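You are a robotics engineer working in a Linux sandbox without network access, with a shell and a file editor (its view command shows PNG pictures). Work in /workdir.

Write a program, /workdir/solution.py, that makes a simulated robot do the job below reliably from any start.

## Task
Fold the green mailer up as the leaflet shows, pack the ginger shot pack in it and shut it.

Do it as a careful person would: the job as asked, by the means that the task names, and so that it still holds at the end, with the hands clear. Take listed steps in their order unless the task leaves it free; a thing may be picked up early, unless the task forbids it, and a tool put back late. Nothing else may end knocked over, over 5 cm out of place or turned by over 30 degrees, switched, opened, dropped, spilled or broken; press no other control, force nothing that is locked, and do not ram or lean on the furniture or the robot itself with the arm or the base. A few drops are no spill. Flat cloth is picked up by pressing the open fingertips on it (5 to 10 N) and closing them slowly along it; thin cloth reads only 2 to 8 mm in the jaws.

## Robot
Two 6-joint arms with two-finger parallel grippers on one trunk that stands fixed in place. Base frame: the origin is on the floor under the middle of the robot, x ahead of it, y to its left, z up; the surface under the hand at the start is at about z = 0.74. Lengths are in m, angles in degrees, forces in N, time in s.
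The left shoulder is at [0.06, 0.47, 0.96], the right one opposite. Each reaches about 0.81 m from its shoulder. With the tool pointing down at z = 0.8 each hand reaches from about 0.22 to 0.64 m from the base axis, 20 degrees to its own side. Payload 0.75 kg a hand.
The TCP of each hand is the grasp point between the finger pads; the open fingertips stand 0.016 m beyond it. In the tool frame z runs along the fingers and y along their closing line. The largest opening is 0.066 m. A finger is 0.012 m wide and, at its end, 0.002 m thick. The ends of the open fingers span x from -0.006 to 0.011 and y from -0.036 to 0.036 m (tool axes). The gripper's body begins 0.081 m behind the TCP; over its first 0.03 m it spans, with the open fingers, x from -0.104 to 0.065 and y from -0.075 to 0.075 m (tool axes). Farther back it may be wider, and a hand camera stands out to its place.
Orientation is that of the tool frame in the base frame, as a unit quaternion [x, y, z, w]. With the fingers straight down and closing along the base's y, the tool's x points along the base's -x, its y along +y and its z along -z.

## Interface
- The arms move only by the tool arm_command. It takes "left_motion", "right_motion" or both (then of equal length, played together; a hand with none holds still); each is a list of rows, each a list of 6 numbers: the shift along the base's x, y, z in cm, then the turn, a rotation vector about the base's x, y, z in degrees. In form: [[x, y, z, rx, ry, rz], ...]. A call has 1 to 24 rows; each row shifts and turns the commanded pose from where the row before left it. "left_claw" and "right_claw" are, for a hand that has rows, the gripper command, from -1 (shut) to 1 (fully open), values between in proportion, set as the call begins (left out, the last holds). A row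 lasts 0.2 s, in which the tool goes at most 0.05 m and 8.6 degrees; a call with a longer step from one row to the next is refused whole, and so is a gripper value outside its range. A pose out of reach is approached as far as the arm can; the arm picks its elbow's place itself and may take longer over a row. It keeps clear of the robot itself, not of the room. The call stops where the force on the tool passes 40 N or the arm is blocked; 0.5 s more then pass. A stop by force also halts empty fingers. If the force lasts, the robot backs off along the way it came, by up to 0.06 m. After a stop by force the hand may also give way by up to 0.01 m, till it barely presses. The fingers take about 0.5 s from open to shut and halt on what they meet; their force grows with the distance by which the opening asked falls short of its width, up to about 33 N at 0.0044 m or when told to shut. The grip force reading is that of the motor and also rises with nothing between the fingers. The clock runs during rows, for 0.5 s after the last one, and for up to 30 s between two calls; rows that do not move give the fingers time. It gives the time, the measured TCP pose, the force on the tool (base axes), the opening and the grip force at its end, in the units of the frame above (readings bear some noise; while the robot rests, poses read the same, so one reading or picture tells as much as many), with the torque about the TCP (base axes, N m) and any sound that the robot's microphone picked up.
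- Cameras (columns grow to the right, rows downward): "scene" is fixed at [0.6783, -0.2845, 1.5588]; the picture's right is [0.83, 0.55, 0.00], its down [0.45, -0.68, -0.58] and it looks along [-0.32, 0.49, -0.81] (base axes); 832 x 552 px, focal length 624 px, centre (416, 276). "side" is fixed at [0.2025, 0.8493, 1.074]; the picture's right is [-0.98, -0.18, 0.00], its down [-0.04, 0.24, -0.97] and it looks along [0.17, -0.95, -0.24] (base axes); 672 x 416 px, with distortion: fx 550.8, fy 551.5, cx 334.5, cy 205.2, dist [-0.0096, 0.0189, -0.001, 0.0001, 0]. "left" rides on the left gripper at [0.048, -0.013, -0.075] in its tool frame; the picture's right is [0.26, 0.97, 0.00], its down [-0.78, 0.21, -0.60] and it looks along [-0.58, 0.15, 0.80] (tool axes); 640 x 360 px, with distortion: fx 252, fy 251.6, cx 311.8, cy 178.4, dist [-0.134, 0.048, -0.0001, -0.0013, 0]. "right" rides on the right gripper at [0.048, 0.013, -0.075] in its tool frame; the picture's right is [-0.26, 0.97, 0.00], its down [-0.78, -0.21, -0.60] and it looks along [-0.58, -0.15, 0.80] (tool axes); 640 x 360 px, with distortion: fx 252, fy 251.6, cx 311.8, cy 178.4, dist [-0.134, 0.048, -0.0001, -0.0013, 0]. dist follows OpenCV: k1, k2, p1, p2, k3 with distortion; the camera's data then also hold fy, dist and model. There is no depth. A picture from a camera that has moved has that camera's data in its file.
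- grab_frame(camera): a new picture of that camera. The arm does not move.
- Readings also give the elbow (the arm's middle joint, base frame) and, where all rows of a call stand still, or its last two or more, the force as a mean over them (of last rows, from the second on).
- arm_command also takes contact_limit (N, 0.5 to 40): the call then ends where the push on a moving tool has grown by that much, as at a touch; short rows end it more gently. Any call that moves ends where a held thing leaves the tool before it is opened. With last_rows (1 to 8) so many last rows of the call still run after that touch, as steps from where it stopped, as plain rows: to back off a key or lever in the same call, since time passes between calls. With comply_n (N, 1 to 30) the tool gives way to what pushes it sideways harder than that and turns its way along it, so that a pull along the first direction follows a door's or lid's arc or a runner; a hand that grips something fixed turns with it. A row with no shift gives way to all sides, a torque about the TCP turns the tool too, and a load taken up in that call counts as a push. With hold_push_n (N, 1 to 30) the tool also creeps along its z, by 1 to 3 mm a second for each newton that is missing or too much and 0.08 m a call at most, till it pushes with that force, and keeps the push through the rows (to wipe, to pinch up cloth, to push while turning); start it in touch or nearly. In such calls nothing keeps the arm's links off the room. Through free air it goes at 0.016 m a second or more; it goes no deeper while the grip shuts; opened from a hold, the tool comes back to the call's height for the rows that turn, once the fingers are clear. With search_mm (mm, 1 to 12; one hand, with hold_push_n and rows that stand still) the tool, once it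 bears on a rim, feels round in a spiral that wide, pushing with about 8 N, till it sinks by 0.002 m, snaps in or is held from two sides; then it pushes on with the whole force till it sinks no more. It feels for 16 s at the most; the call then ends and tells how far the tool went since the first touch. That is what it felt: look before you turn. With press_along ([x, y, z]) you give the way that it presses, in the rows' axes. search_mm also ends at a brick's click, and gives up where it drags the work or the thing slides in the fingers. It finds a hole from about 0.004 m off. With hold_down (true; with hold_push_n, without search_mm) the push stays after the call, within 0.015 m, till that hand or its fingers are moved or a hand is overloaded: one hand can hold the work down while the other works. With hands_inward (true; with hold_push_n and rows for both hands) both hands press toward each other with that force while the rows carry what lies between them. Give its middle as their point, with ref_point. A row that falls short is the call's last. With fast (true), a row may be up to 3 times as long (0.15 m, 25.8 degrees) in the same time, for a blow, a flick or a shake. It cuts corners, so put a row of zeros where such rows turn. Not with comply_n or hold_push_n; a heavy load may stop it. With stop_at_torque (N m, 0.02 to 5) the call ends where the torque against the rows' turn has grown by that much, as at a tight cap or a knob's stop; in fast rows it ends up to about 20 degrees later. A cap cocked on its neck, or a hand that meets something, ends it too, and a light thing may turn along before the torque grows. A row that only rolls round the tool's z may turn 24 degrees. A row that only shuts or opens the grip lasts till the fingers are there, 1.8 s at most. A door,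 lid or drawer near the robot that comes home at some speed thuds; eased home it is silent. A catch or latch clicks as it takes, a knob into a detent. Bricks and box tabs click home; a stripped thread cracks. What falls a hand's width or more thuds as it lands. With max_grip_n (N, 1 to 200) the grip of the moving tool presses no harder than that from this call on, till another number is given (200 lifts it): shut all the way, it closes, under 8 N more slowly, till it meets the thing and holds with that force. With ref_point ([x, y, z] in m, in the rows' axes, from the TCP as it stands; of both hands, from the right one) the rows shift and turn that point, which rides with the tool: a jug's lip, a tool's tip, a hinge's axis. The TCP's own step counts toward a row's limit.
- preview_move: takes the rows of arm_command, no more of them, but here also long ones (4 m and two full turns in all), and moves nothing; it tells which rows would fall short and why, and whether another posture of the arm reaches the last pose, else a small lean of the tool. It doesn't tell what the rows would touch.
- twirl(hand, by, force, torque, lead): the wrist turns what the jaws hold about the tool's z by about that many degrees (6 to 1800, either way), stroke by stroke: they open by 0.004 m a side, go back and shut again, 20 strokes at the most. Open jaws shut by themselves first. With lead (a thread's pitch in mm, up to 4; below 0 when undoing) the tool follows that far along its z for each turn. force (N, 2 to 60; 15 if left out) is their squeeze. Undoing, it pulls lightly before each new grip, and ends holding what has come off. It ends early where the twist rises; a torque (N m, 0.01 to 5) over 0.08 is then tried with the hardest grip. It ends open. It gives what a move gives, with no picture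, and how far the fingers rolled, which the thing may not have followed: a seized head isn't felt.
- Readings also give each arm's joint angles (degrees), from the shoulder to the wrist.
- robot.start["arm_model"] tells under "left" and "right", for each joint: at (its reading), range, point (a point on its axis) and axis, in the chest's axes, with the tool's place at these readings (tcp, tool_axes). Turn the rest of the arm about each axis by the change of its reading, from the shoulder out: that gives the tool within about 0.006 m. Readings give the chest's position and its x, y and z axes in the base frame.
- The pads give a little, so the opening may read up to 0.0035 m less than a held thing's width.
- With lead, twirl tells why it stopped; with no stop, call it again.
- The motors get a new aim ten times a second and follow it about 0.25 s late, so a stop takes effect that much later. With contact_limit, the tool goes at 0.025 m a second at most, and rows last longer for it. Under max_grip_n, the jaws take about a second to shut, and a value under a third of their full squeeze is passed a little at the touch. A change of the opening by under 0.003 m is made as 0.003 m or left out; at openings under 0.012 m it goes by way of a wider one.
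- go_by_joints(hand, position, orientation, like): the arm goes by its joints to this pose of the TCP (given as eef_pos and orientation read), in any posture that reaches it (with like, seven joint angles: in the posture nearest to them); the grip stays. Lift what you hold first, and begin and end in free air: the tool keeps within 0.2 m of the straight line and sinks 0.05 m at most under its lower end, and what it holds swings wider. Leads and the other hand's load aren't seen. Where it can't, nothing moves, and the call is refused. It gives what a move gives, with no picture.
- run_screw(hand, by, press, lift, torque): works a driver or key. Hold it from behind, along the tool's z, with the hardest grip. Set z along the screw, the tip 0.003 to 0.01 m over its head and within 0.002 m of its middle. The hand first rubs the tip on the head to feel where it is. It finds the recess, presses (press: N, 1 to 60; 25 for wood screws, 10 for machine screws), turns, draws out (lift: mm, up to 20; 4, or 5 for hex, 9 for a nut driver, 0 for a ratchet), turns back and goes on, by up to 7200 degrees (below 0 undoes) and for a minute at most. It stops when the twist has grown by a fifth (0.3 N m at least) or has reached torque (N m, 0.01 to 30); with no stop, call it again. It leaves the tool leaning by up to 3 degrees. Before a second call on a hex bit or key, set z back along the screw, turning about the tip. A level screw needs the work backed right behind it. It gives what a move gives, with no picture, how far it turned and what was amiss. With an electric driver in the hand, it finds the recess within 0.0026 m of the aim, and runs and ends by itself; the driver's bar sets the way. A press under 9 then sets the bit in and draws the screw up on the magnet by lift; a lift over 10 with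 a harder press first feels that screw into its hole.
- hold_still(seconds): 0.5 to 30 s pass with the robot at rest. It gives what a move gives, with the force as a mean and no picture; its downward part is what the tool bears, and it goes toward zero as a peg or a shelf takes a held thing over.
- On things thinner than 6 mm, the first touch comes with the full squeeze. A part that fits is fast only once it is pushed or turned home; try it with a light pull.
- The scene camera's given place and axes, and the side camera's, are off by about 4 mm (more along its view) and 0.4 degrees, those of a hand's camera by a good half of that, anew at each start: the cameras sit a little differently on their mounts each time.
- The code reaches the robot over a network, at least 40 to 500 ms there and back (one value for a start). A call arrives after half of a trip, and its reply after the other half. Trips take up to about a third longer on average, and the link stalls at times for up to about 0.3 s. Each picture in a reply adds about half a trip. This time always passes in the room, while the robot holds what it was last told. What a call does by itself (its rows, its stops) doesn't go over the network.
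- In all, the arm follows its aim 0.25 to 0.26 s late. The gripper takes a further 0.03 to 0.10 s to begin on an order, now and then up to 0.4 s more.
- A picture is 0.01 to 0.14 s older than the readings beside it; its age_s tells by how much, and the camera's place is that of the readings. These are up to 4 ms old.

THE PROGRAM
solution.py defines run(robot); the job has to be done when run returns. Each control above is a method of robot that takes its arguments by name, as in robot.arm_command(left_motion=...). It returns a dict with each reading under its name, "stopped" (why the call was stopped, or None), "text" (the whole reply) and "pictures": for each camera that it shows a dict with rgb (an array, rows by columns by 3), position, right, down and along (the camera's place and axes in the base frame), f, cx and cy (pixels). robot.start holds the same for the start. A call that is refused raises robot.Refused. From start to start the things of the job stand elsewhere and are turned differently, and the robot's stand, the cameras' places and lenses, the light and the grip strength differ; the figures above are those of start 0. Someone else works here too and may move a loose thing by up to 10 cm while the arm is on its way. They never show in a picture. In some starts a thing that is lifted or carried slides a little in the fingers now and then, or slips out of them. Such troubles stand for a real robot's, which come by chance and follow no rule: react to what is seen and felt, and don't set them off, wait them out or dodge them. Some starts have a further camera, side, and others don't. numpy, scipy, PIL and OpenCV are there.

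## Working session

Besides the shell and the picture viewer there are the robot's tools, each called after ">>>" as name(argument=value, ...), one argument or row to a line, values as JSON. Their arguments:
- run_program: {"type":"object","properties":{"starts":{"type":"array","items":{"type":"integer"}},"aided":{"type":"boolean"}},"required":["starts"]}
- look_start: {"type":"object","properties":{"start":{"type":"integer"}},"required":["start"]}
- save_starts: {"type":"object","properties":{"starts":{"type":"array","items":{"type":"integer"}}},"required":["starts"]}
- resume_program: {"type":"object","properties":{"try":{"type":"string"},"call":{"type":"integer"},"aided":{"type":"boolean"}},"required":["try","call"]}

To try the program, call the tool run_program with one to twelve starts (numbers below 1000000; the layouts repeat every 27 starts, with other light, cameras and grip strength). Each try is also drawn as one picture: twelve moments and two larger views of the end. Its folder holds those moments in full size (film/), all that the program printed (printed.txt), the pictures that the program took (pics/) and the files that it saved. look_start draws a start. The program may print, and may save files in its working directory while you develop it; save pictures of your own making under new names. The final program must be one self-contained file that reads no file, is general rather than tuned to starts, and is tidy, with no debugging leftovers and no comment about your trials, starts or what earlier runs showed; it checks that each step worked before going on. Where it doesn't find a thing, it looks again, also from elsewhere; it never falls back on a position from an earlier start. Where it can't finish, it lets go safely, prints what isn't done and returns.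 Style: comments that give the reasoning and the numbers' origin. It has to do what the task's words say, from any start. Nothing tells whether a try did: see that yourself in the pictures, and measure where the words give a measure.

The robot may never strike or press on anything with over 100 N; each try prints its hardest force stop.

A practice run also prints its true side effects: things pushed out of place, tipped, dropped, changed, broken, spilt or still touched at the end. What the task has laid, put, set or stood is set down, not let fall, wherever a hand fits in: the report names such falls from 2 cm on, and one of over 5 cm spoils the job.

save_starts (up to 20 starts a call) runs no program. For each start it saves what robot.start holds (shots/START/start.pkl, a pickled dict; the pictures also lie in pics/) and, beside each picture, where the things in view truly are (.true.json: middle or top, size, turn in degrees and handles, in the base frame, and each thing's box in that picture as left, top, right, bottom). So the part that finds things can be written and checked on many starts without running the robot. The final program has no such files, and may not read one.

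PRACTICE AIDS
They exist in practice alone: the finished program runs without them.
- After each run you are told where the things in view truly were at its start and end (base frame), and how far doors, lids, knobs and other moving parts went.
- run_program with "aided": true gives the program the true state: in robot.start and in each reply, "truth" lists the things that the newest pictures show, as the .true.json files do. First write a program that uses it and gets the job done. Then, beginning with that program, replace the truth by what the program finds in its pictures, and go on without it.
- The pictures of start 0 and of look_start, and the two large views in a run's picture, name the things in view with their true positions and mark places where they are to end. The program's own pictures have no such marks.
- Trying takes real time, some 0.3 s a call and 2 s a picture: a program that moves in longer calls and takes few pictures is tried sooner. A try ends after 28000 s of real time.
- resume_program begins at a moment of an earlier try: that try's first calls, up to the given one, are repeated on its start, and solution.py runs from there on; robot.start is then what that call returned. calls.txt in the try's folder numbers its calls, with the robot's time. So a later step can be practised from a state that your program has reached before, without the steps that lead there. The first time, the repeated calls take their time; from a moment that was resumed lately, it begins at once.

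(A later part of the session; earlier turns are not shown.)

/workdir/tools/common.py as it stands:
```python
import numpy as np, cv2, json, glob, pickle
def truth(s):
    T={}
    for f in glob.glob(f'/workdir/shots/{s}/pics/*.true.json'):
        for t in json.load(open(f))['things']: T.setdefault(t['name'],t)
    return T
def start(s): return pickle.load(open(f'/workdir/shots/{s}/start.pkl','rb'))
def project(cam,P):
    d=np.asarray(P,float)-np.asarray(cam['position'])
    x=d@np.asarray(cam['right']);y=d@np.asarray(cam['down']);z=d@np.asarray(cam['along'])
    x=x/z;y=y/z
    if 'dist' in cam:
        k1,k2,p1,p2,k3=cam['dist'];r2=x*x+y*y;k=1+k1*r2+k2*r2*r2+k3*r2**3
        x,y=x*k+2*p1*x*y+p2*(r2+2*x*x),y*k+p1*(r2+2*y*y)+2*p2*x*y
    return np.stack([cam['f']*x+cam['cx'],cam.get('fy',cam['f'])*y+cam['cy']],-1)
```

View /workdir/view/a.png

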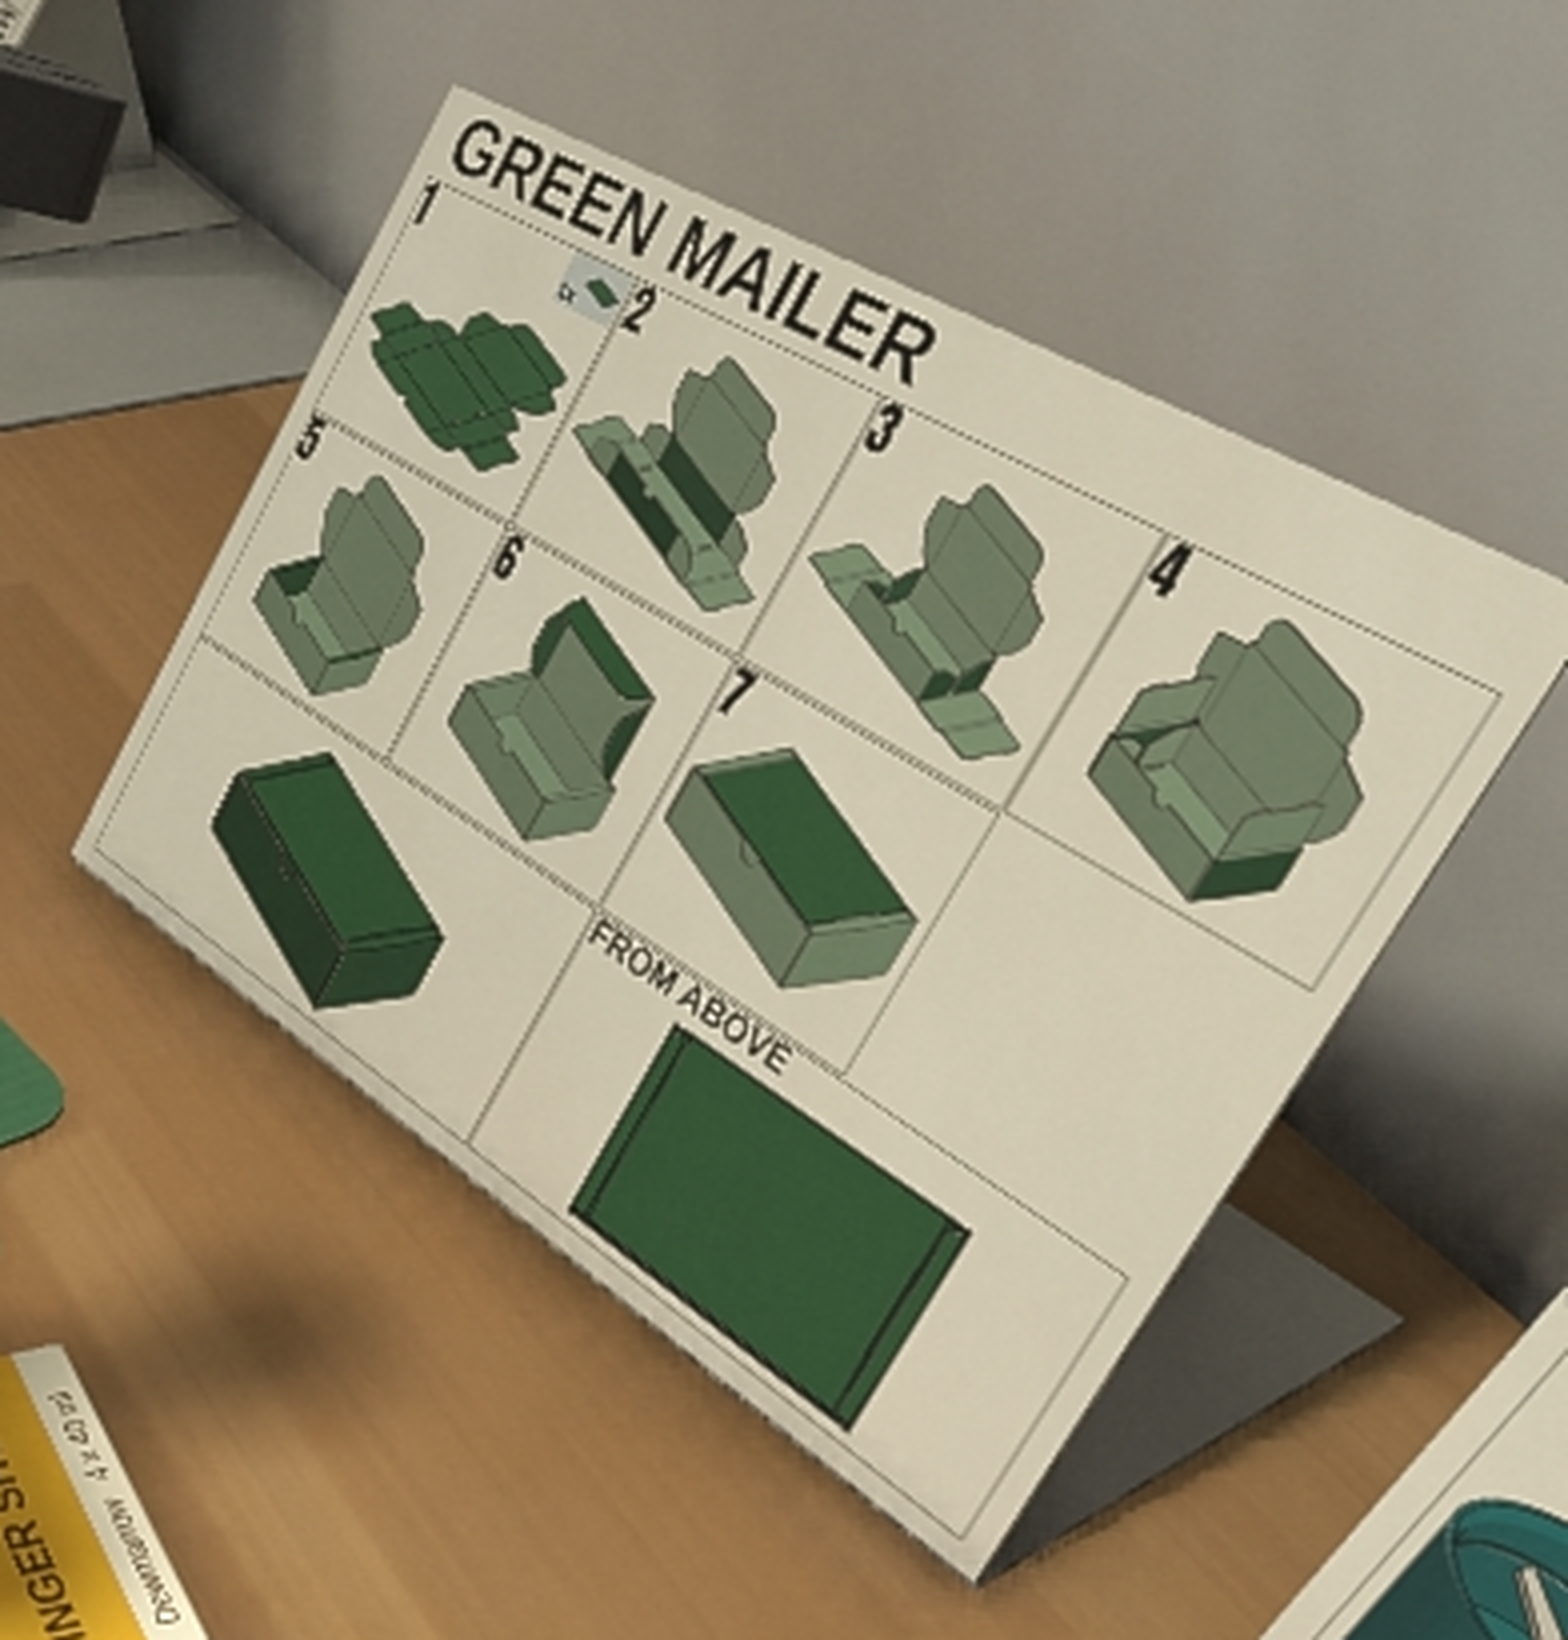

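```bash
cd /workdir; cat >> tools/common.py <<'E'
FLAT={'':(0,0),' back wall':(76.5,0),' front wall':(-76.5,0),' lid':(151.5,0),' tuck flap':(222.9,0)}
for n,sg in(('left',1),('right',-1)):
    FLAT.update({f' {n} back ear':(75.2,107.5*sg),f' {n} front ear':(-75.2,107.5*sg),f' {n} inner wall':(0,166.6*sg),f' {n} lid wing':(152.8,94.1*sg),f' {n} outer wall':(0,112.4*sg),f' {n} wall top':(0,139.8*sg)})
def flat_pose(T):
    A=[];B=[]
    for k,v in FLAT.items():
        if 'green mailer'+k in T: A.append(np.array(v)/1000);B.append(T['green mailer'+k]['centre'][:2])
    A=np.array(A);B=np.array(B);a=A-A.mean(0);b=B-B.mean(0)
    th=np.arctan2((a[:,0]*b[:,1]-a[:,1]*b[:,0]).sum(),(a*b).sum())
    R=np.array([[np.cos(th),-np.sin(th)],[np.sin(th),np.cos(th)]])
    return B.mean(0)-R@A.mean(0),th
E
python3 - <<'E'
import sys; sys.path.insert(0,'tools')
from common import *
ims=[]
for s in (1,6,13,16,21,24,26,12,15):
    T=truth(s); cam=start(s)['pictures']['scene']
    c,th=flat_pose(T);c=np.r_[c,.743]
    R=np.array([[np.cos(th),-np.sin(th),0],[np.sin(th),np.cos(th),0],[0,0,1]])
    X,Y=np.meshgrid(np.arange(260,-120,-.5)/1000,np.arange(210,-210,-.5)/1000,indexing='ij')
    P=np.stack([X,Y,0*X],-1)@R.T+c
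    uv=project(cam,P).astype(np.float32)
    ims.append(cv2.remap(cam['rgb'],uv[...,0],uv[...,1],cv2.INTER_CUBIC))
ref=ims[3]
def g(i): i=i.astype(np.float32); return cv2.GaussianBlur(np.clip((i[...,1]-i[...,0])/(i.sum(-1)+10)*5,-.3,.3),(0,0),2)
out=[]
for i in ims:
    W=np.eye(3,dtype=np.float32)
    try:
        _,W=cv2.findTransformECC(g(ref),g(i),W,cv2.MOTION_HOMOGRAPHY,(3,200,1e-6),None,9)
    except Exception as e: print('f');continue
    out.append(cv2.warpPerspective(i,W,(i.shape[1],i.shape[0]),flags=cv2.INTER_CUBIC|cv2.WARP_INVERSE_MAP))
a=np.mean(out,0).astype(np.uint8)
cv2.imwrite('view/a.png',cv2.resize(a[...,::-1],None,fx=2,fy=2,interpolation=cv2.INTER_CUBIC))
E
```

```text
(no output)
```

View /workdir/view/a.png

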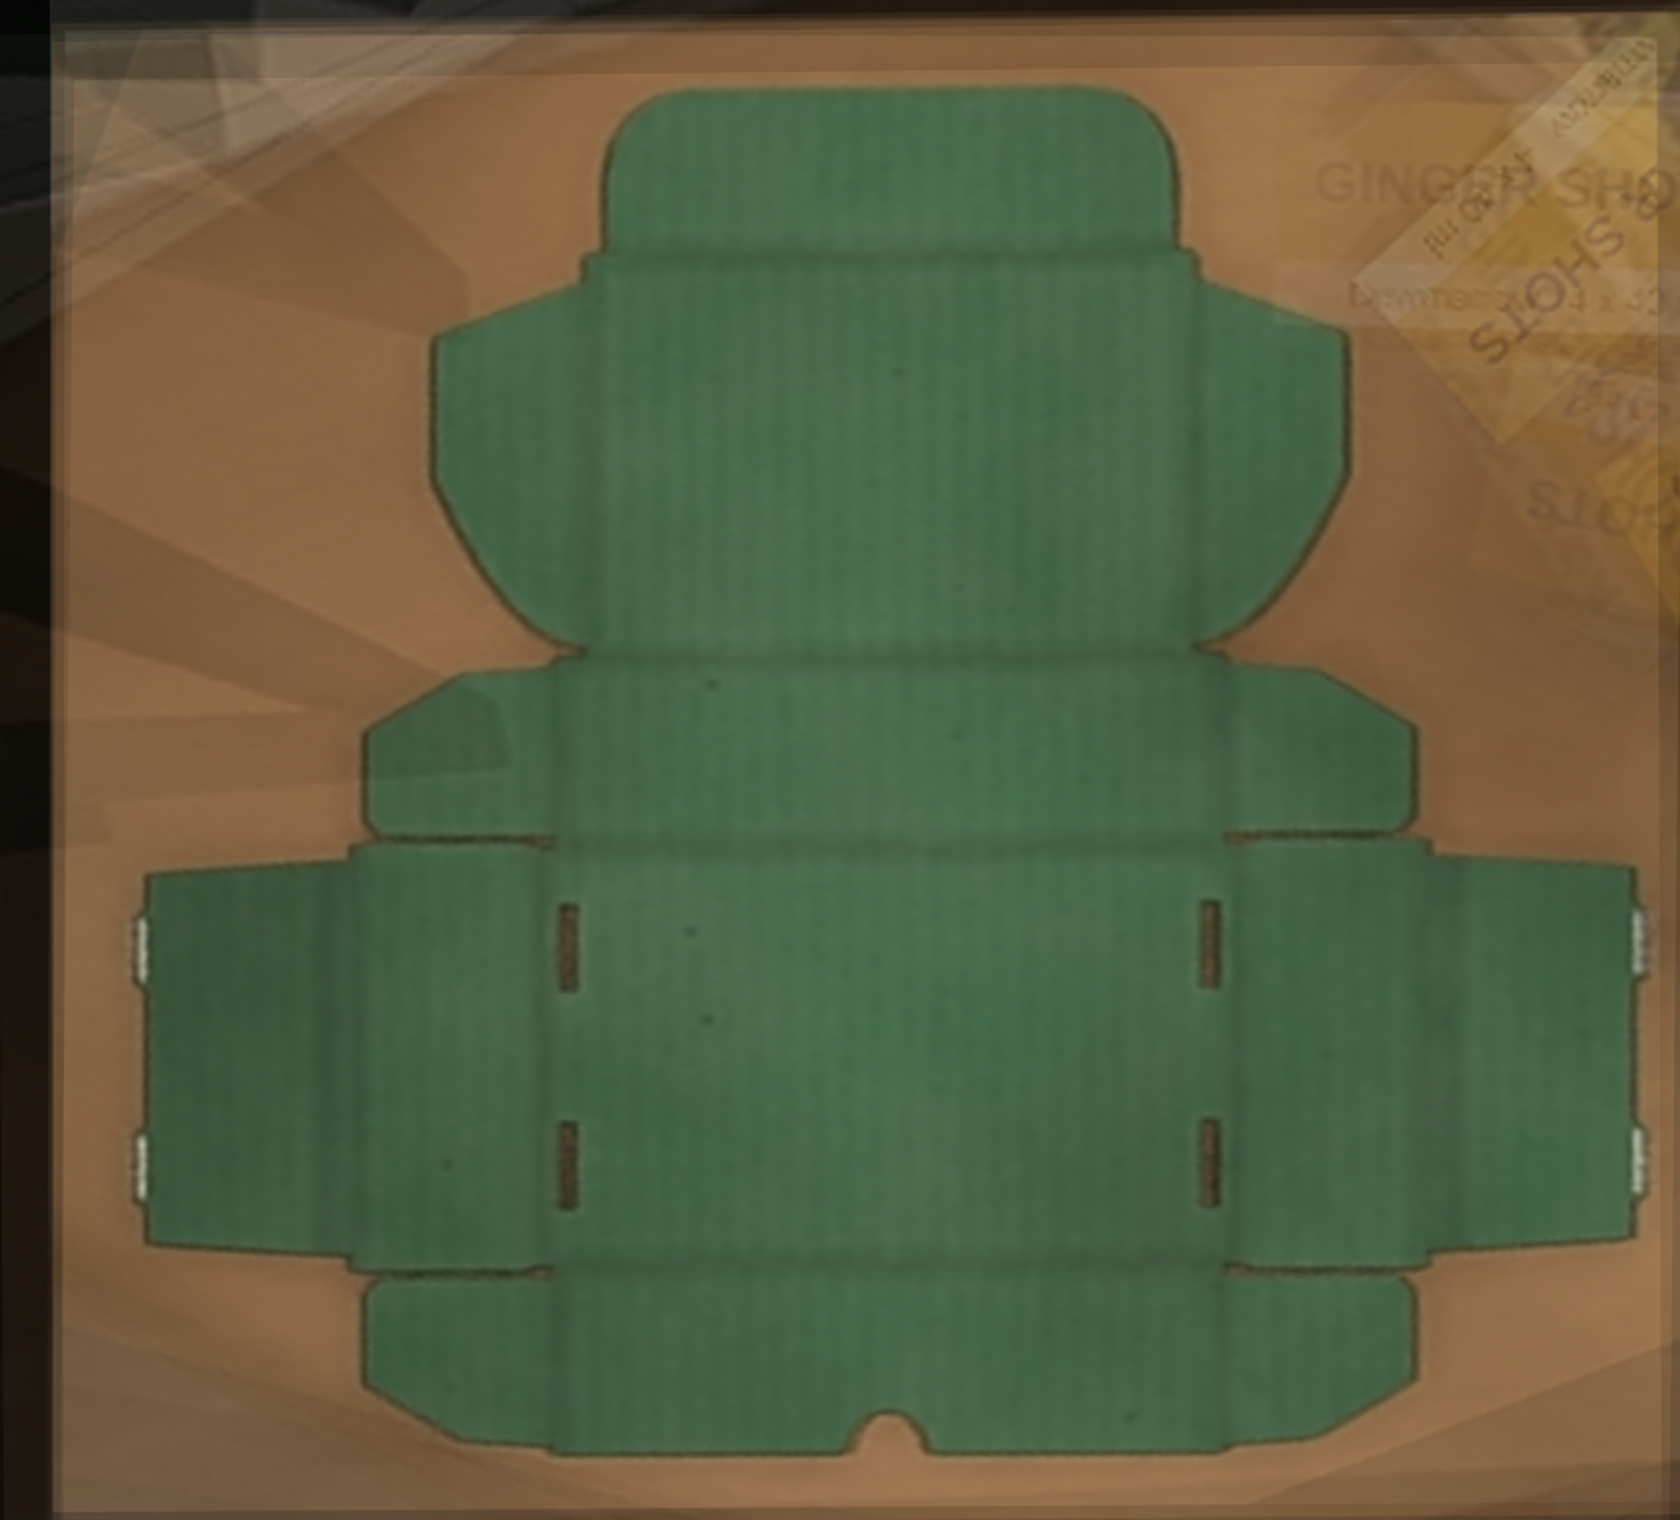

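```bash
cd /workdir; cat > solution.py <<'E'
import numpy as np, time, os
def run(robot):
    print(os.getcwd(), os.listdir('.'))
    print([t['name'] for t in robot.start['truth']] if isinstance(robot.start['truth'],list) else robot.start['truth'])
    t=time.time()
    r=robot.arm_command(left_motion=[[-1,-1,-1,0,0,0]]*10, left_claw=-1)
    print(time.time()-t, r.keys(), r['pictures'].keys()); print(r['text'])
    print(r.get('truth'))
    t=time.time()
    r=robot.grab_frame(camera='left')
    print(time.time()-t, r.keys(), r['pictures'].keys()); print(r['text'])
    t=time.time()
    r=robot.grab_frame(camera='side')
    print(time.time()-t, r.keys(), r['pictures'].keys()); print(r['text'])
    print(r.get('truth'))
    t=time.time()
    r=robot.hold_still(seconds=1)
    print(time.time()-t, r.keys(), r['pictures'].keys()); print(r['text'])
    r=robot.preview_move(left_motion=[[0,0,-10,0,0,0],[0,0,0,60,0,0],[60,0,0,0,0,0]])
    print(r)
    print([a for a in dir(robot) if not a.startswith('_')])
E
```

```text
(no output)
```

>>> run_program(
  starts=[0],
  aided=true,
)

```text
start 0: the program ran to its end; ended at 7 s after 5 calls; force stops 0; side effects: none; picture: runs/003_start0/film.png
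truly, at the start (base frame, m): green mailer middle [0.283, 0.094, 0.741], turned -70.0 degrees; ginger shot pack middle [0.393, -0.127, 0.758], turned 5.0 degrees; green mailer inside top [0.287, 0.096, 0.743], turned -70.0 degrees; green mailer right inner wall middle [0.341, -0.062, 0.741], turned to 0.0 degrees (shut 90.0, open 0.0); green mailer right wall top middle [0.332, -0.037, 0.741], turned to 0.0 degrees (shut 90.0, open 0.0); green mailer right outer wall middle [0.322, -0.011, 0.741], turned to 0.0 degrees (shut 90.0, open 0.0); green mailer right front ear middle [0.25, -0.032, 0.741], turned to -0.0 degrees (shut 90.0, open 0.0); kale wad middle [0.381, -0.25, 0.764], turned -85.0 degrees; green mailer left lid wing middle [0.393, 0.236, 0.741], turned to 0.0 degrees (shut 90.0, open 0.0); green mailer right back ear middle [0.391, 0.02, 0.741], turned to 0.0 degrees (shut 90.0, open 0.0); pineapple cube middle [0.31, -0.275, 0.764], turned -111.0 degrees; green mailer tuck flap middle [0.492, 0.172, 0.741], turned to 0.0 degrees (shut 90.0, open 0.0); green mailer lid middle [0.425, 0.147, 0.741], turned to -0.0 degrees (shut 90.0, open 0.0); green mailer left back ear middle [0.316, 0.221, 0.741], turned to 0.0 degrees (shut 90.0, open 0.0); kale wad middle [0.377, -0.307, 0.764], turned -98.0 degrees; green mailer back wall middle [0.355, 0.121, 0.741], turned to -0.0 degrees (shut 90.0, open 0.0)
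truly, at the end (base frame, m): green mailer middle [0.283, 0.094, 0.741], turned -70.0 degrees; ginger shot pack middle [0.393, -0.127, 0.758], turned 5.0 degrees; green mailer inside top [0.287, 0.096, 0.743], turned -70.0 degrees; green mailer back wall middle [0.355, 0.121, 0.741], turned to -0.0 degrees (shut 90.0, open 0.0); green mailer left back ear middle [0.316, 0.221, 0.741], turned to 0.0 degrees (shut 90.0, open 0.0); green mailer lid middle [0.425, 0.147, 0.741], turned to -0.0 degrees (shut 90.0, open 0.0); green mailer left lid wing middle [0.393, 0.236, 0.741], turned to 0.0 degrees (shut 90.0, open 0.0); green mailer left outer wall middle [0.244, 0.2, 0.741], turned to -0.0 degrees (shut 90.0, open 0.0); green mailer left wall top middle [0.234, 0.226, 0.741], turned to 0.0 degrees (shut 90.0, open 0.0); green mailer left inner wall middle [0.225, 0.251, 0.741], turned to 0.0 degrees (shut 90.0, open 0.0); green mailer right back ear middle [0.391, 0.02, 0.741], turned to 0.0 degrees (shut 90.0, open 0.0); green mailer front wall middle [0.211, 0.068, 0.741], turned to 0.0 degrees (shut 90.0, open 0.0); green mailer tuck flap middle [0.492, 0.172, 0.741], turned to 0.0 degrees (shut 90.0, open 0.0); green mailer right lid wing middle [0.459, 0.059, 0.741], turned to 0.0 degrees (shut 90.0, open 0.0); green mailer left front ear middle [0.175, 0.169, 0.741], turned to -0.0 degrees (shut 90.0, open 0.0); green mailer right inner wall middle [0.341, -0.062, 0.741], turned to 0.0 degrees (shut 90.0, open 0.0)
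truly, parts that move: green mailer right inner wall turns from 90 (shut) to 0 (open) degrees: 0 at the start, 0 to 0 on the way, 0 at the end; green mailer right wall top turns from 90 (shut) to 0 (open) degrees: 0 at the start, 0 to 0 on the way, 0 at the end; green mailer right outer wall turns from 90 (shut) to 0 (open) degrees: 0 at the start, 0 to 0 on the way, 0 at the end; green mailer right front ear turns from 90 (shut) to 0 (open) degrees: -0 at the start, -0 to -0 on the way, -0 at the end; green mailer left lid wing turns from 90 (shut) to 0 (open) degrees: 0 at the start, 0 to 0 on the way, 0 at the end; green mailer right back ear turns from 90 (shut) to 0 (open) degrees: 0 at the start, 0 to 0 on the way, 0 at the end; green mailer tuck flap turns from 90 (shut) to 0 (open) degrees: 0 at the start, 0 to 0 on the way, 0 at the end; green mailer lid turns from 90 (shut) to 0 (open) degrees: -0 at the start, -0 to -0 on the way, -0 at the end
[0.306, 0.237, 0.741]], 'moves': 'turns', 'axis': [0.94, 0.35, 0.0], 'pivot': [0.326, 0.201, 0.741], 'now': 0.0, 'shut_open': [90.0, 0.0]}, {'name': 'green mailer lid', 'centre': [0.425, 0.147, 0.741], 'moves': 'turns', 'axis': [0.35, -0.94, 0.0], 'pivot': [0.377, 0.129, 0.741], 'now': -0.0, 'shut_open': [90.0, 0.0]}, {'name': 'green mailer left lid wing', 'centre': [0.393, 0.236, 0.741], 'handles': [[0.399, 0.253, 0.741]], 'moves': 'turns', 'axis': [0.94, 0.35, 0.0], 'pivot': [0.396, 0.219, 0.741], 'now': 0.0, 'shut_open': [90.0, 0.0]}, {'name': 'green mailer left outer wall', 'centre': [0.244, 0.2, 0.741], 'moves': 'turns', 'axis': [0.94, 0.35, 0.0], 'pivot': [0.252, 0.177, 0.741], 'now': -0.0, 'shut_open': [90.0, 0.0]}, {'name': 'green mailer left wall top', 'centre': [0.234, 0.226, 0.741], 'moves': 'turns', 'axis':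 [0.94, 0.35, 0.0], 'pivot': [0.235, 0.222, 0.741], 'now': 0.0, 'shut_open': [90.0, 0.0]}, {'name': 'green mailer left inner wall', 'centre': [0.225, 0.251, 0.741], 'handles': [[0.219, 0.265, 0.741]], 'moves': 'turns', 'axis': [0.94, 0.35, 0.0], 'pivot': [0.233, 0.229, 0.741], 'now': 0.0, 'shut_open': [90.0, 0.0]}, {'name': 'green mailer right back ear', 'centre': [0.391, 0.02, 0.741], 'handles': [[0.393, 0.002, 0.741]], 'moves': 'turns', 'axis': [-0.94, -0.35, 0.0], 'pivot': [0.385, 0.042, 0.741], 'now': 0.0, 'shut_open': [90.0, 0.0]}, {'name': 'green mailer front wall', 'centre': [0.211, 0.068, 0.741], 'moves': 'turns', 'axis': [-0.35, 0.94, 0.0], 'pivot': [0.234, 0.076, 0.741], 'now': 0.0, 'shut_open': [90.0, 0.0]}, {'name': 'green mailer tuck flap', 'centre': [0.492, 0.172, 0.741], 'handles': [[0.503, 0.176, 0.741]], 'moves': 'turns', 'axis': [0.35, -0.94, 0.0], 'pivot': [0.472, 0.165, 0.741], 'now': 0.0, 'shut_open': [90.0, 0.0]}, {'name': 'green mailer right lid wing', 'centre': [0.459, 0.059, 0.741], 'handles': [[0.474, 0.05, 0.741]], 'moves': 'turns', 'axis': [-0.94, -0.35, 0.0], 'pivot': [0.45, 0.074, 0.741], 'now': 0.0, 'shut_open': [90.0, 0.0]}, {'name': 'green mailer left front ear', 'centre': [0.175, 0.169, 0.741], 'handles': [[0.172, 0.187, 0.741]], 'moves': 'turns', 'axis': [0.94, 0.35, 0.0], 'pivot': [0.181, 0.147, 0.741], 'now': -0.0, 'shut_open': [90.0, 0.0]}, {'name': 'green mailer right inner wall', 'centre': [0.341, -0.062, 0.741], 'handles': [[0.346, -0.077, 0.741]], 'moves': 'turns', 'axis': [-0.94, -0.35, 0.0], 'pivot': [0.333, -0.04, 0.741], 'now': 0.0, 'shut_open': [90.0, 0.0]}], 'pictures': {}}
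['Refused', 'start']
```

```bash
cd /workdir; ls -R runs; cut -c1-700 runs/003_start0/printed.txt; cat runs/003_start0/calls.txt
```

```text
runs:
003_start0

runs/003_start0:
calls.txt
film
film.png
pics
printed.txt
solution.py

runs/003_start0/film:
00_0s.png
01_0s.png
02_0s.png
03_6s.png
04_6s.png
05_6s.png
06_6s.png
07_6s.png
08_6s.png
09_7s.png
10_7s.png
11_7s.png

runs/003_start0/pics:
000_left.json
000_left.png
000_right.json
000_right.png
000_scene.json
000_scene.png
000_side.json
000_side.png
002_left.json
002_left.png
003_side.json
003_side.png
/workdir/runs/003_start0 ['.link', 'solution.py', 'printed.txt', 'pics']
['green mailer', 'ginger shot pack', 'green mailer inside', 'green mailer right inner wall', 'green mailer right wall top', 'green mailer right outer wall', 'green mailer right front ear', 'kale wad', 'green mailer left lid wing', 'green mailer right back ear', 'pineapple cube', 'green mailer tuck flap', 'green mailer lid', 'green mailer left back ear', 'kale wad', 'green mailer back wall']
1.4083735942840576 dict_keys(['stopped', 'text', 'clock', 'left_eef_pos', 'left_orientation', 'left_contact_force', 'left_wrist_torque', 'left_width', 'left_grasp_force', 'left_joint angles', 'left_elbow', 'right_eef_pos', 'right_orientation', 'right_contact_force', 'right_wrist_torque', 'right_width', 'right_grasp_force', 'right_joint angles', 'right_elbow', "left joints allow a turn about the tool's z of", 'chest position', 'chest axes', 'truth', 'pictures']) dict_keys([])
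clock: 2.7
left_eef_pos: [0.3389, 0.1615, 0.9166]
left_orientation: [-0.001, 1.0, 0.0, -0.001]
left_contact_force: [0.2, -0.8, 1.9]
left_wrist_torque: [0.09, 0.07, -0.01]
left_width: 0.0
left_grasp_force: 25.9
left_joint angles: [47.8, 15.9, 0.0, 96.8, 0.1, 67.4, 47.9]
left_elbow: [0.1541, 0.3671, 1.2321]
right_eef_pos: [0.3365, -0.1103, 0.9793]
right_orientation: [0.0, 1.0, -0.005, -0.004]
right_contact_force: [0.1, -0.8, -1.0]
right_wrist_torque: [0.0, -0.08, -0.02]
right_width: 0.066
right_grasp_force: 0.1
right_joint angles: [52.5, 20.2, 0.0, 77.9, 0.0, 82.7, 52.4]
right_elbow: [0.1571, -0.344, 1.221]
left joints allow a turn about the tool's z of: [220.0, -120.0]
chest position: [-0.0002, -0.0, 0.96]
chest axes: [[1.0, 0.0, 0.0], [0.0, 1.0, 0.0], [0.0, 0.0, 1.0]]
[{'name': 'green mailer', 'centre': [0.283, 0.094, 0.741], 'size': [0.176, 0.105, 0.003], 'yaw': -70.0, 'tilt': 0, 'foot_top_z': [0.74, 0.743]}, {'name': 'ginger shot pack', 'centre': [0.393, -0.127, 0.758], 'size': [0.125, 0.054, 0.036], 'yaw': 5.0, 'tilt': 0, 'foot_top_z': [0.74, 0.776]}, {'name': 'green mailer inside', 'top': [0.287, 0.096, 0.743], 'size': [0.132, 0.078], 'yaw': -70.0}, {'name': 'green mailer back wall', 'centre': [0.355, 0.121, 0.741], 'moves': 'turns', 'axis': [0.35, -0.94, 0.0], 'pivot': [0.332, 0.113, 0.741], 'now': -0.0, 'shut_open': [90.0, 0.0]}, {'name': 'green mailer left back ear', 'centre': [0.316, 0.221, 0.741], 'handles': [[0.306, 0.237, 0.741]], 'moves': 'tur
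0.6594443321228027 dict_keys(['stopped', 'text', 'taken', 'truth', 'pictures']) dict_keys(['left'])
taken
0.8033640384674072 dict_keys(['stopped', 'text', 'taken', 'truth', 'pictures']) dict_keys(['side'])
taken
[{'name': 'green mailer', 'centre': [0.283, 0.094, 0.741], 'size': [0.176, 0.105, 0.003], 'yaw': -70.0, 'tilt': 0, 'foot_top_z': [0.74, 0.743]}, {'name': 'ginger shot pack', 'centre': [0.393, -0.127, 0.758], 'size': [0.125, 0.054, 0.036], 'yaw': 5.0, 'tilt': 0, 'foot_top_z': [0.74, 0.776]}, {'name': 'green mailer inside', 'top': [0.287, 0.096, 0.743], 'size': [0.132, 0.078], 'yaw': -70.0}, {'name': 'green mailer back wall', 'centre': [0.355, 0.121, 0.741], 'moves': 'turns', 'axis': [0.35, -0.94, 0.0], 'pivot': [0.332, 0.113, 0.741], 'now': -0.0, 'shut_open': [90.0, 0.0]}, {'name': 'green mailer left back ear', 'centre': [0.316, 0.221, 0.741], 'handles': [[0.306, 0.237, 0.741]], 'moves': 'tur
0.8889176845550537 dict_keys(['stopped', 'text', 'clock', 'left_eef_pos', 'left_orientation', 'left_contact_force', 'left_mean force', 'left_wrist_torque', 'left_width', 'left_grasp_force', 'left_joint angles', 'left_elbow', 'right_eef_pos', 'right_orientation', 'right_contact_force', 'right_mean force', 'right_wrist_torque', 'right_width', 'right_grasp_force', 'right_joint angles', 'right_elbow', 'chest position', 'chest axes', 'truth', 'pictures']) dict_keys([])
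clock: 5.9
left_eef_pos: [0.3382, 0.1615, 0.9155]
left_orientation: [-0.001, 1.0, 0.001, -0.001]
left_contact_force: [-0.4, -0.6, 1.6]
left_mean force: [0.44, 0.0, 1.5]
left_wrist_torque: [0.07, 0.08, -0.02]
left_width: 0.0
left_grasp_force: 25.6
left_joint angles: [47.9, 16.0, 0.0, 97.0, 0.1, 67.3, 48.0]
left_elbow: [0.154, 0.3661, 1.2319]
right_eef_pos: [0.3365, -0.1104, 0.9794]
right_orientation: [0.0, 1.0, -0.005, -0.004]
right_contact_force: [0.2, -0.4, -0.3]
right_mean force: [-0.37, -0.4, -0.33]
right_wrist_torque: [0.01, -0.05, 0.02]
right_width: 0.066
right_grasp_force: 0.1
right_joint angles: [52.5, 20.2, 0.0, 77.9, 0.0, 82.7, 52.4]
right_elbow: [0.1571, -0.344, 1.221]
chest position: [-0.0002, -0.0, 0.96]
chest axes: [[1.0, 0.0, 0.0], [0.0, 1.0, 0.0], [0.0, 0.0, 1.0]]
{'stopped': None, 'text': 'left hand would fall short: row 3 (row 3: joint 2 at its end (1 is at the shoulder); short by 0.538 m and 0.0 degrees; no clear posture reaches the last pose from here)', 'left hand would fall short': 'row 3 (row 3: joint 2 at its end (1 is at the shoulder); short by 0.538 m and 0.0 degrees; no clear posture reaches the last pose from here)', 'truth': [{'name': 'green mailer', 'centre': [0.283, 0.094, 0.741], 'size': [0.176, 0.105, 0.003], 'yaw': -70.0, 'tilt': 0, 'foot_top_z': [0.74, 0.743]}, {'name': 'ginger shot pack', 'centre': [0.393, -0.127, 0.758], 'size': [0.125, 0.054, 0.036], 'yaw': 5.0, 'tilt': 0, 'foot_top_z': [0.74, 0.776]}, {'name': 'green mailer insi
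['Refused', 'start']
1 2.7 s arm_command
2 3.1 s grab_frame
3 3.8 s grab_frame
4 5.9 s hold_still
5 6.5 s preview_move
```

View /workdir/runs/003_start0/film.png

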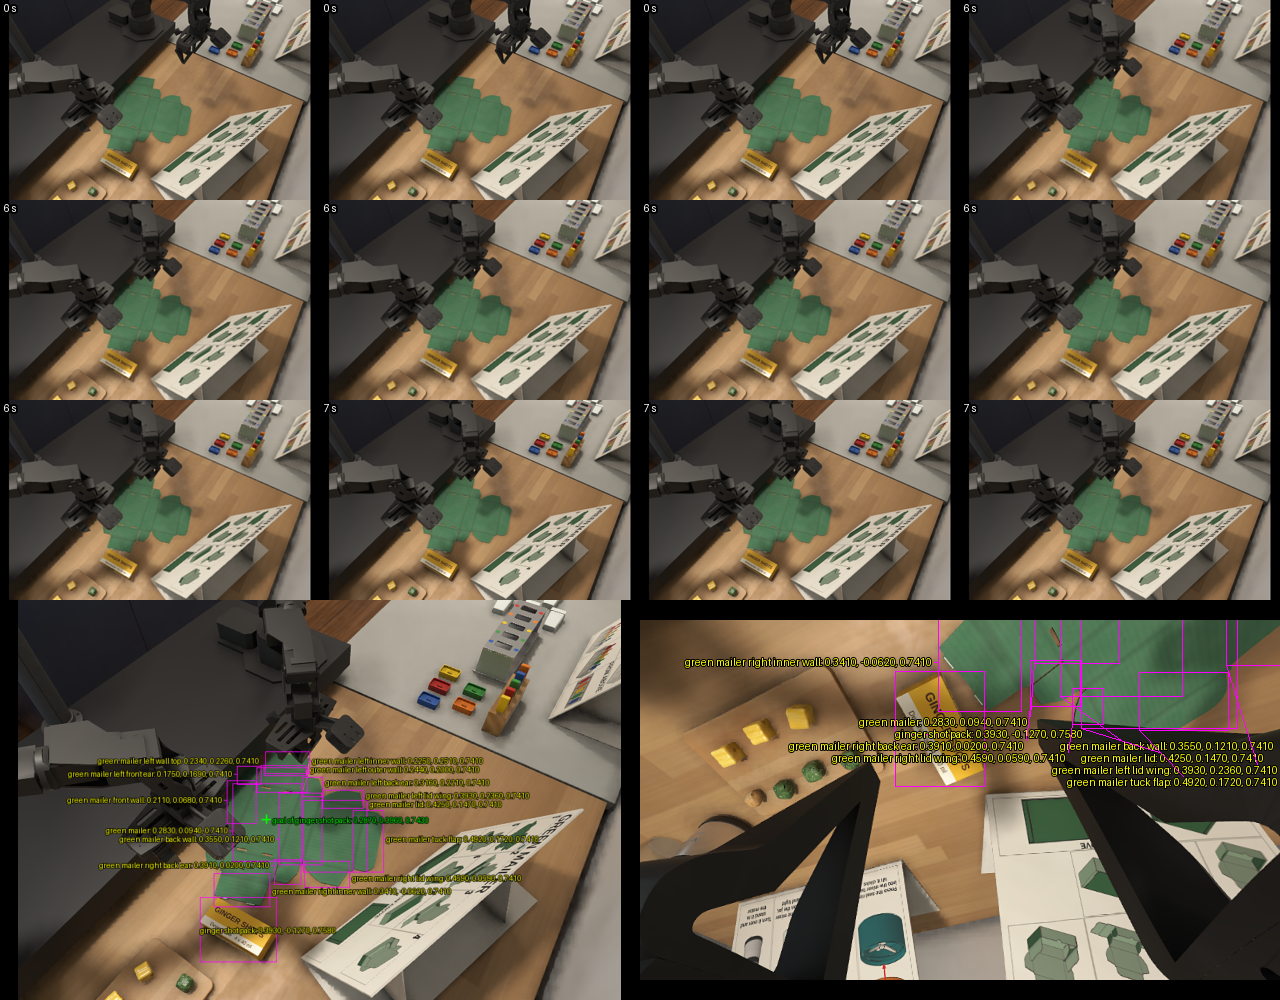

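```bash
cd /workdir; cat > tools/dev.py <<'E'
import numpy as np, pickle, time
from scipy.spatial.transform import Rotation as Rot
np.set_printoptions(precision=1,suppress=True,linewidth=200)
def rot(axis,deg): 
    a=np.asarray(axis,float); return Rot.from_rotvec(a/np.linalg.norm(a)*np.radians(deg)).as_matrix()
DOWN=np.diag([-1.,1,-1])
def frame(z,y):
    z=np.asarray(z,float);z=z/np.linalg.norm(z);y=np.asarray(y,float);y=y-z*(y@z);y/=np.linalg.norm(y)
    return np.column_stack([np.cross(y,z),y,z])
class Bot:
    def __init__(s,robot,cmd=None):
        s.r=robot; s.last=robot.start; s.log=open('log.txt','w'); s.rec=[]
        s.cmd=cmd or {h:s.pose(h) for h in('left','right')}
        s.n=0
    def p(s,*a): print(*a,file=s.log,flush=True)
    def pose(s,h): return np.array(s.last[h+'_eef_pos']),Rot.from_quat(s.last[h+'_orientation']).as_matrix()
    def F(s,h): return np.array(s.last.get(h+'_mean force',s.last[h+'_contact_force']))
    def raw(s,**k):
        s.last=s.r.arm_command(**k); s.n+=1
        s.rec.append(dict(kind='move',n=s.n,args=k,cmd=dict(s.cmd),read={a:b for a,b in s.last.items() if a not in('pictures',)}))
        if s.last['stopped']: s.p('STOP',s.n,s.last['stopped'])
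        return s.last
    def go(s,tg,step=.02,astep=6,still=0,**k):
        """tg: {hand:[(p,R),...]} waypoints"""
        tg={h:(v if isinstance(v,list) else [v]) for h,v in tg.items()}
        rows={h:[] for h in tg};poses={h:[] for h in tg};cur=dict(s.cmd)
        for i in range(len(next(iter(tg.values())))):
            n=1;d={}
            for h in tg:
                p,R=tg[h][i];dp=np.asarray(p)-cur[h][0];rv=Rot.from_matrix(R@cur[h][1].T).as_rotvec(degrees=True)
                n=max(n,int(np.ceil(np.linalg.norm(dp)/step)),int(np.ceil(np.linalg.norm(rv)/astep)));d[h]=(dp,rv)
            for h in tg:
                dp,rv=d[h]
                for j in range(n):
                    rows[h].append([*(dp/n*100),*(rv/n)]);poses[h].append((cur[h][0]+dp*(j+1)/n,Rot.from_rotvec(rv*(j+1)/n,degrees=True).as_matrix()@cur[h][1]))
                cur[h]=poses[h][-1]
        for h in tg: rows[h]+=[[0]*6]*still; poses[h]+=[poses[h][-1]]*still
        N=len(next(iter(rows.values())))
        for a in range(0,N,24):
            for h in tg: s.cmd[h]=poses[h][min(N,a+24)-1]
            r=s.raw(**{h+'_motion':[[float(x) for x in q] for q in rows[h][a:a+24]] for h in tg},**k)
            if r['stopped']:
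                for h in tg: s.cmd[h]=s.pose(h)
                return r
        return r
    def shot(s,cam):
        r=s.r.grab_frame(camera=cam); s.n+=1
        p=r['pictures'][cam]
        s.rec.append(dict(kind='pic',n=s.n,cam=cam,pic=p,truth=r.get('truth'),cmd=dict(s.cmd),read={a:b for a,b in s.last.items() if a not in('pictures','truth')}))
        return p
    def show(s,h,tag=''):
        p,R=s.pose(h);c,C=s.cmd[h]
        s.p(s.n,tag,h,'cmd',c*1000,'err',(p-c)*1000,Rot.from_matrix(R@C.T).as_rotvec(degrees=True),'F',s.F(h),'w',s.last[h+'_width'])
    def save(s): pickle.dump(s.rec,open('rec.pkl','wb'))
E
cat > solution.py <<'E'
import sys; sys.path.insert(0,'/workdir/tools')
from dev import *
def run(robot):
    b=Bot(robot)
    try: main(b)
    finally: b.save()
def main(b):
    P=np.array
    b.go({'left':(P([.36,.15,.92]),DOWN),'right':(P([.36,-.2,.95]),DOWN)},still=2); b.show('left');b.show('right')
    for ax in range(3):
      for sg in (1,-1):
        for i in range(5):
            d=np.zeros(3);d[ax]=.003*sg
            b.go({'left':(b.cmd['left'][0]+d,DOWN)}); b.show('left')
    # right camera looks at the left hand
    R=rot([1,0,0],55)@rot([0,0,1],90)@DOWN
    b.go({'right':(P([.36,-.08,.90]),R)},still=2); b.show('right')
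    b.shot('scene')
    for claw in (1,-1):
      for a in (0,45,90,135,180,-45,-90)[::claw]:
        if a==-45 and claw==1 or a==180 and claw==-1: b.go({'left':(P([.36,.15,.92]),rot([0,0,1],45)@DOWN)})
        b.go({'left':(P([.36,.15,.92]),rot([0,0,1],-a+20)@DOWN)},still=2,left_claw=claw); b.show('left')
        b.shot('right');b.shot('side')
      b.shot('left')
E
```

```text
(no output)
```

>>> run_program(
  starts=[26],
)

```text
start 26: the program ran to its end; ended at 106 s after 81 calls; force stops 0; side effects: none; picture: runs/004_start26/film.png
truly, at the start (base frame, m): green mailer middle [0.358, 0.054, 0.741], turned -93.0 degrees; ginger shot pack middle [0.537, -0.212, 0.758], turned 97.0 degrees; green mailer inside top [0.362, 0.054, 0.743], turned -93.0 degrees; kale wad middle [0.481, -0.35, 0.764], turned -85.0 degrees; pineapple cube middle [0.41, -0.375, 0.764], turned -111.0 degrees; green mailer right inner wall middle [0.35, -0.112, 0.741], turned to 0.0 degrees (shut 90.0, open 0.0); green mailer right wall top middle [0.351, -0.085, 0.741], turned to 0.0 degrees (shut 90.0, open 0.0); kale wad middle [0.477, -0.407, 0.764], turned -98.0 degrees; pineapple cube middle [0.405, -0.435, 0.764], turned -97.0 degrees; green mailer right back ear middle [0.428, -0.057, 0.741], turned to 0.0 degrees (shut 90.0, open 0.0); green mailer right outer wall middle [0.353, -0.058, 0.741], turned to 0.0 degrees (shut 90.0, open 0.0); green mailer front wall middle [0.282, 0.058, 0.741], turned to 0.0 degrees (shut 90.0, open 0.0); small chopping board middle [0.445, -0.435, 0.746], turned -90.0 degrees; green mailer left front ear middle [0.288, 0.165, 0.741], turned to -0.0 degrees (shut 90.0, open 0.0); green mailer right lid wing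 middle [0.506, -0.047, 0.741], turned to 0.0 degrees (shut 90.0, open 0.0); green mailer right front ear middle [0.278, -0.05, 0.741], turned to -0.0 degrees (shut 90.0, open 0.0)
truly, at the end (base frame, m): green mailer middle [0.358, 0.054, 0.741], turned -93.0 degrees; ginger shot pack middle [0.537, -0.212, 0.758], turned 97.0 degrees; green mailer inside top [0.362, 0.054, 0.743], turned -93.0 degrees; green mailer right wall top middle [0.351, -0.085, 0.741], turned to 0.0 degrees (shut 90.0, open 0.0); green mailer right outer wall middle [0.353, -0.058, 0.741], turned to 0.0 degrees (shut 90.0, open 0.0); green mailer right inner wall middle [0.35, -0.112, 0.741], turned to 0.0 degrees (shut 90.0, open 0.0); green mailer right front ear middle [0.278, -0.05, 0.741], turned to -0.0 degrees (shut 90.0, open 0.0); green mailer right back ear middle [0.428, -0.057, 0.741], turned to 0.0 degrees (shut 90.0, open 0.0); green mailer left outer wall middle [0.363, 0.167, 0.741], turned to -0.0 degrees (shut 90.0, open 0.0); green mailer left wall top middle [0.365, 0.194, 0.741], turned to 0.0 degrees (shut 90.0, open 0.0); green mailer left front ear middle [0.288, 0.165, 0.741], turned to -0.0 degrees (shut 90.0, open 0.0); green mailer left inner wall middle [0.366, 0.221, 0.741], turned to 0.0 degrees (shut 90.0, open 0.0); green mailer left back ear middle [0.438, 0.158, 0.741], turned to 0.0 degrees (shut 90.0, open 0.0); green mailer front wall middle [0.282, 0.058, 0.741], turned to 0.0 degrees (shut 90.0, open 0.0); green mailer back wall middle [0.435, 0.051, 0.741], turned to -0.0 degrees (shut 90.0, open 0.0); green mailer right lid wing middle [0.506, -0.047, 0.741], turned to 0.0 degrees (shut 90.0, open 0.0)
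truly, parts that move: green mailer right inner wall turns from 90 (shut) to 0 (open) degrees: 0 at the start, 0 to 0 on the way, 0 at the end; green mailer right wall top turns from 90 (shut) to 0 (open) degrees: 0 at the start, 0 to 0 on the way, 0 at the end; green mailer right back ear turns from 90 (shut) to 0 (open) degrees: 0 at the start, 0 to 0 on the way, 0 at the end; green mailer right outer wall turns from 90 (shut) to 0 (open) degrees: 0 at the start, 0 to 0 on the way, 0 at the end; green mailer front wall turns from 90 (shut) to 0 (open) degrees: 0 at the start, 0 to 0 on the way, 0 at the end; green mailer left front ear turns from 90 (shut) to 0 (open) degrees: -0 at the start, -0 to -0 on the way, -0 at the end; green mailer right lid wing turns from 90 (shut) to 0 (open) degrees: 0 at the start, 0 to 0 on the way, 0 at the end; green mailer right front ear turns from 90 (shut) to 0 (open) degrees: -0 at the start, -0 to -0 on the way, -0 at the end
```

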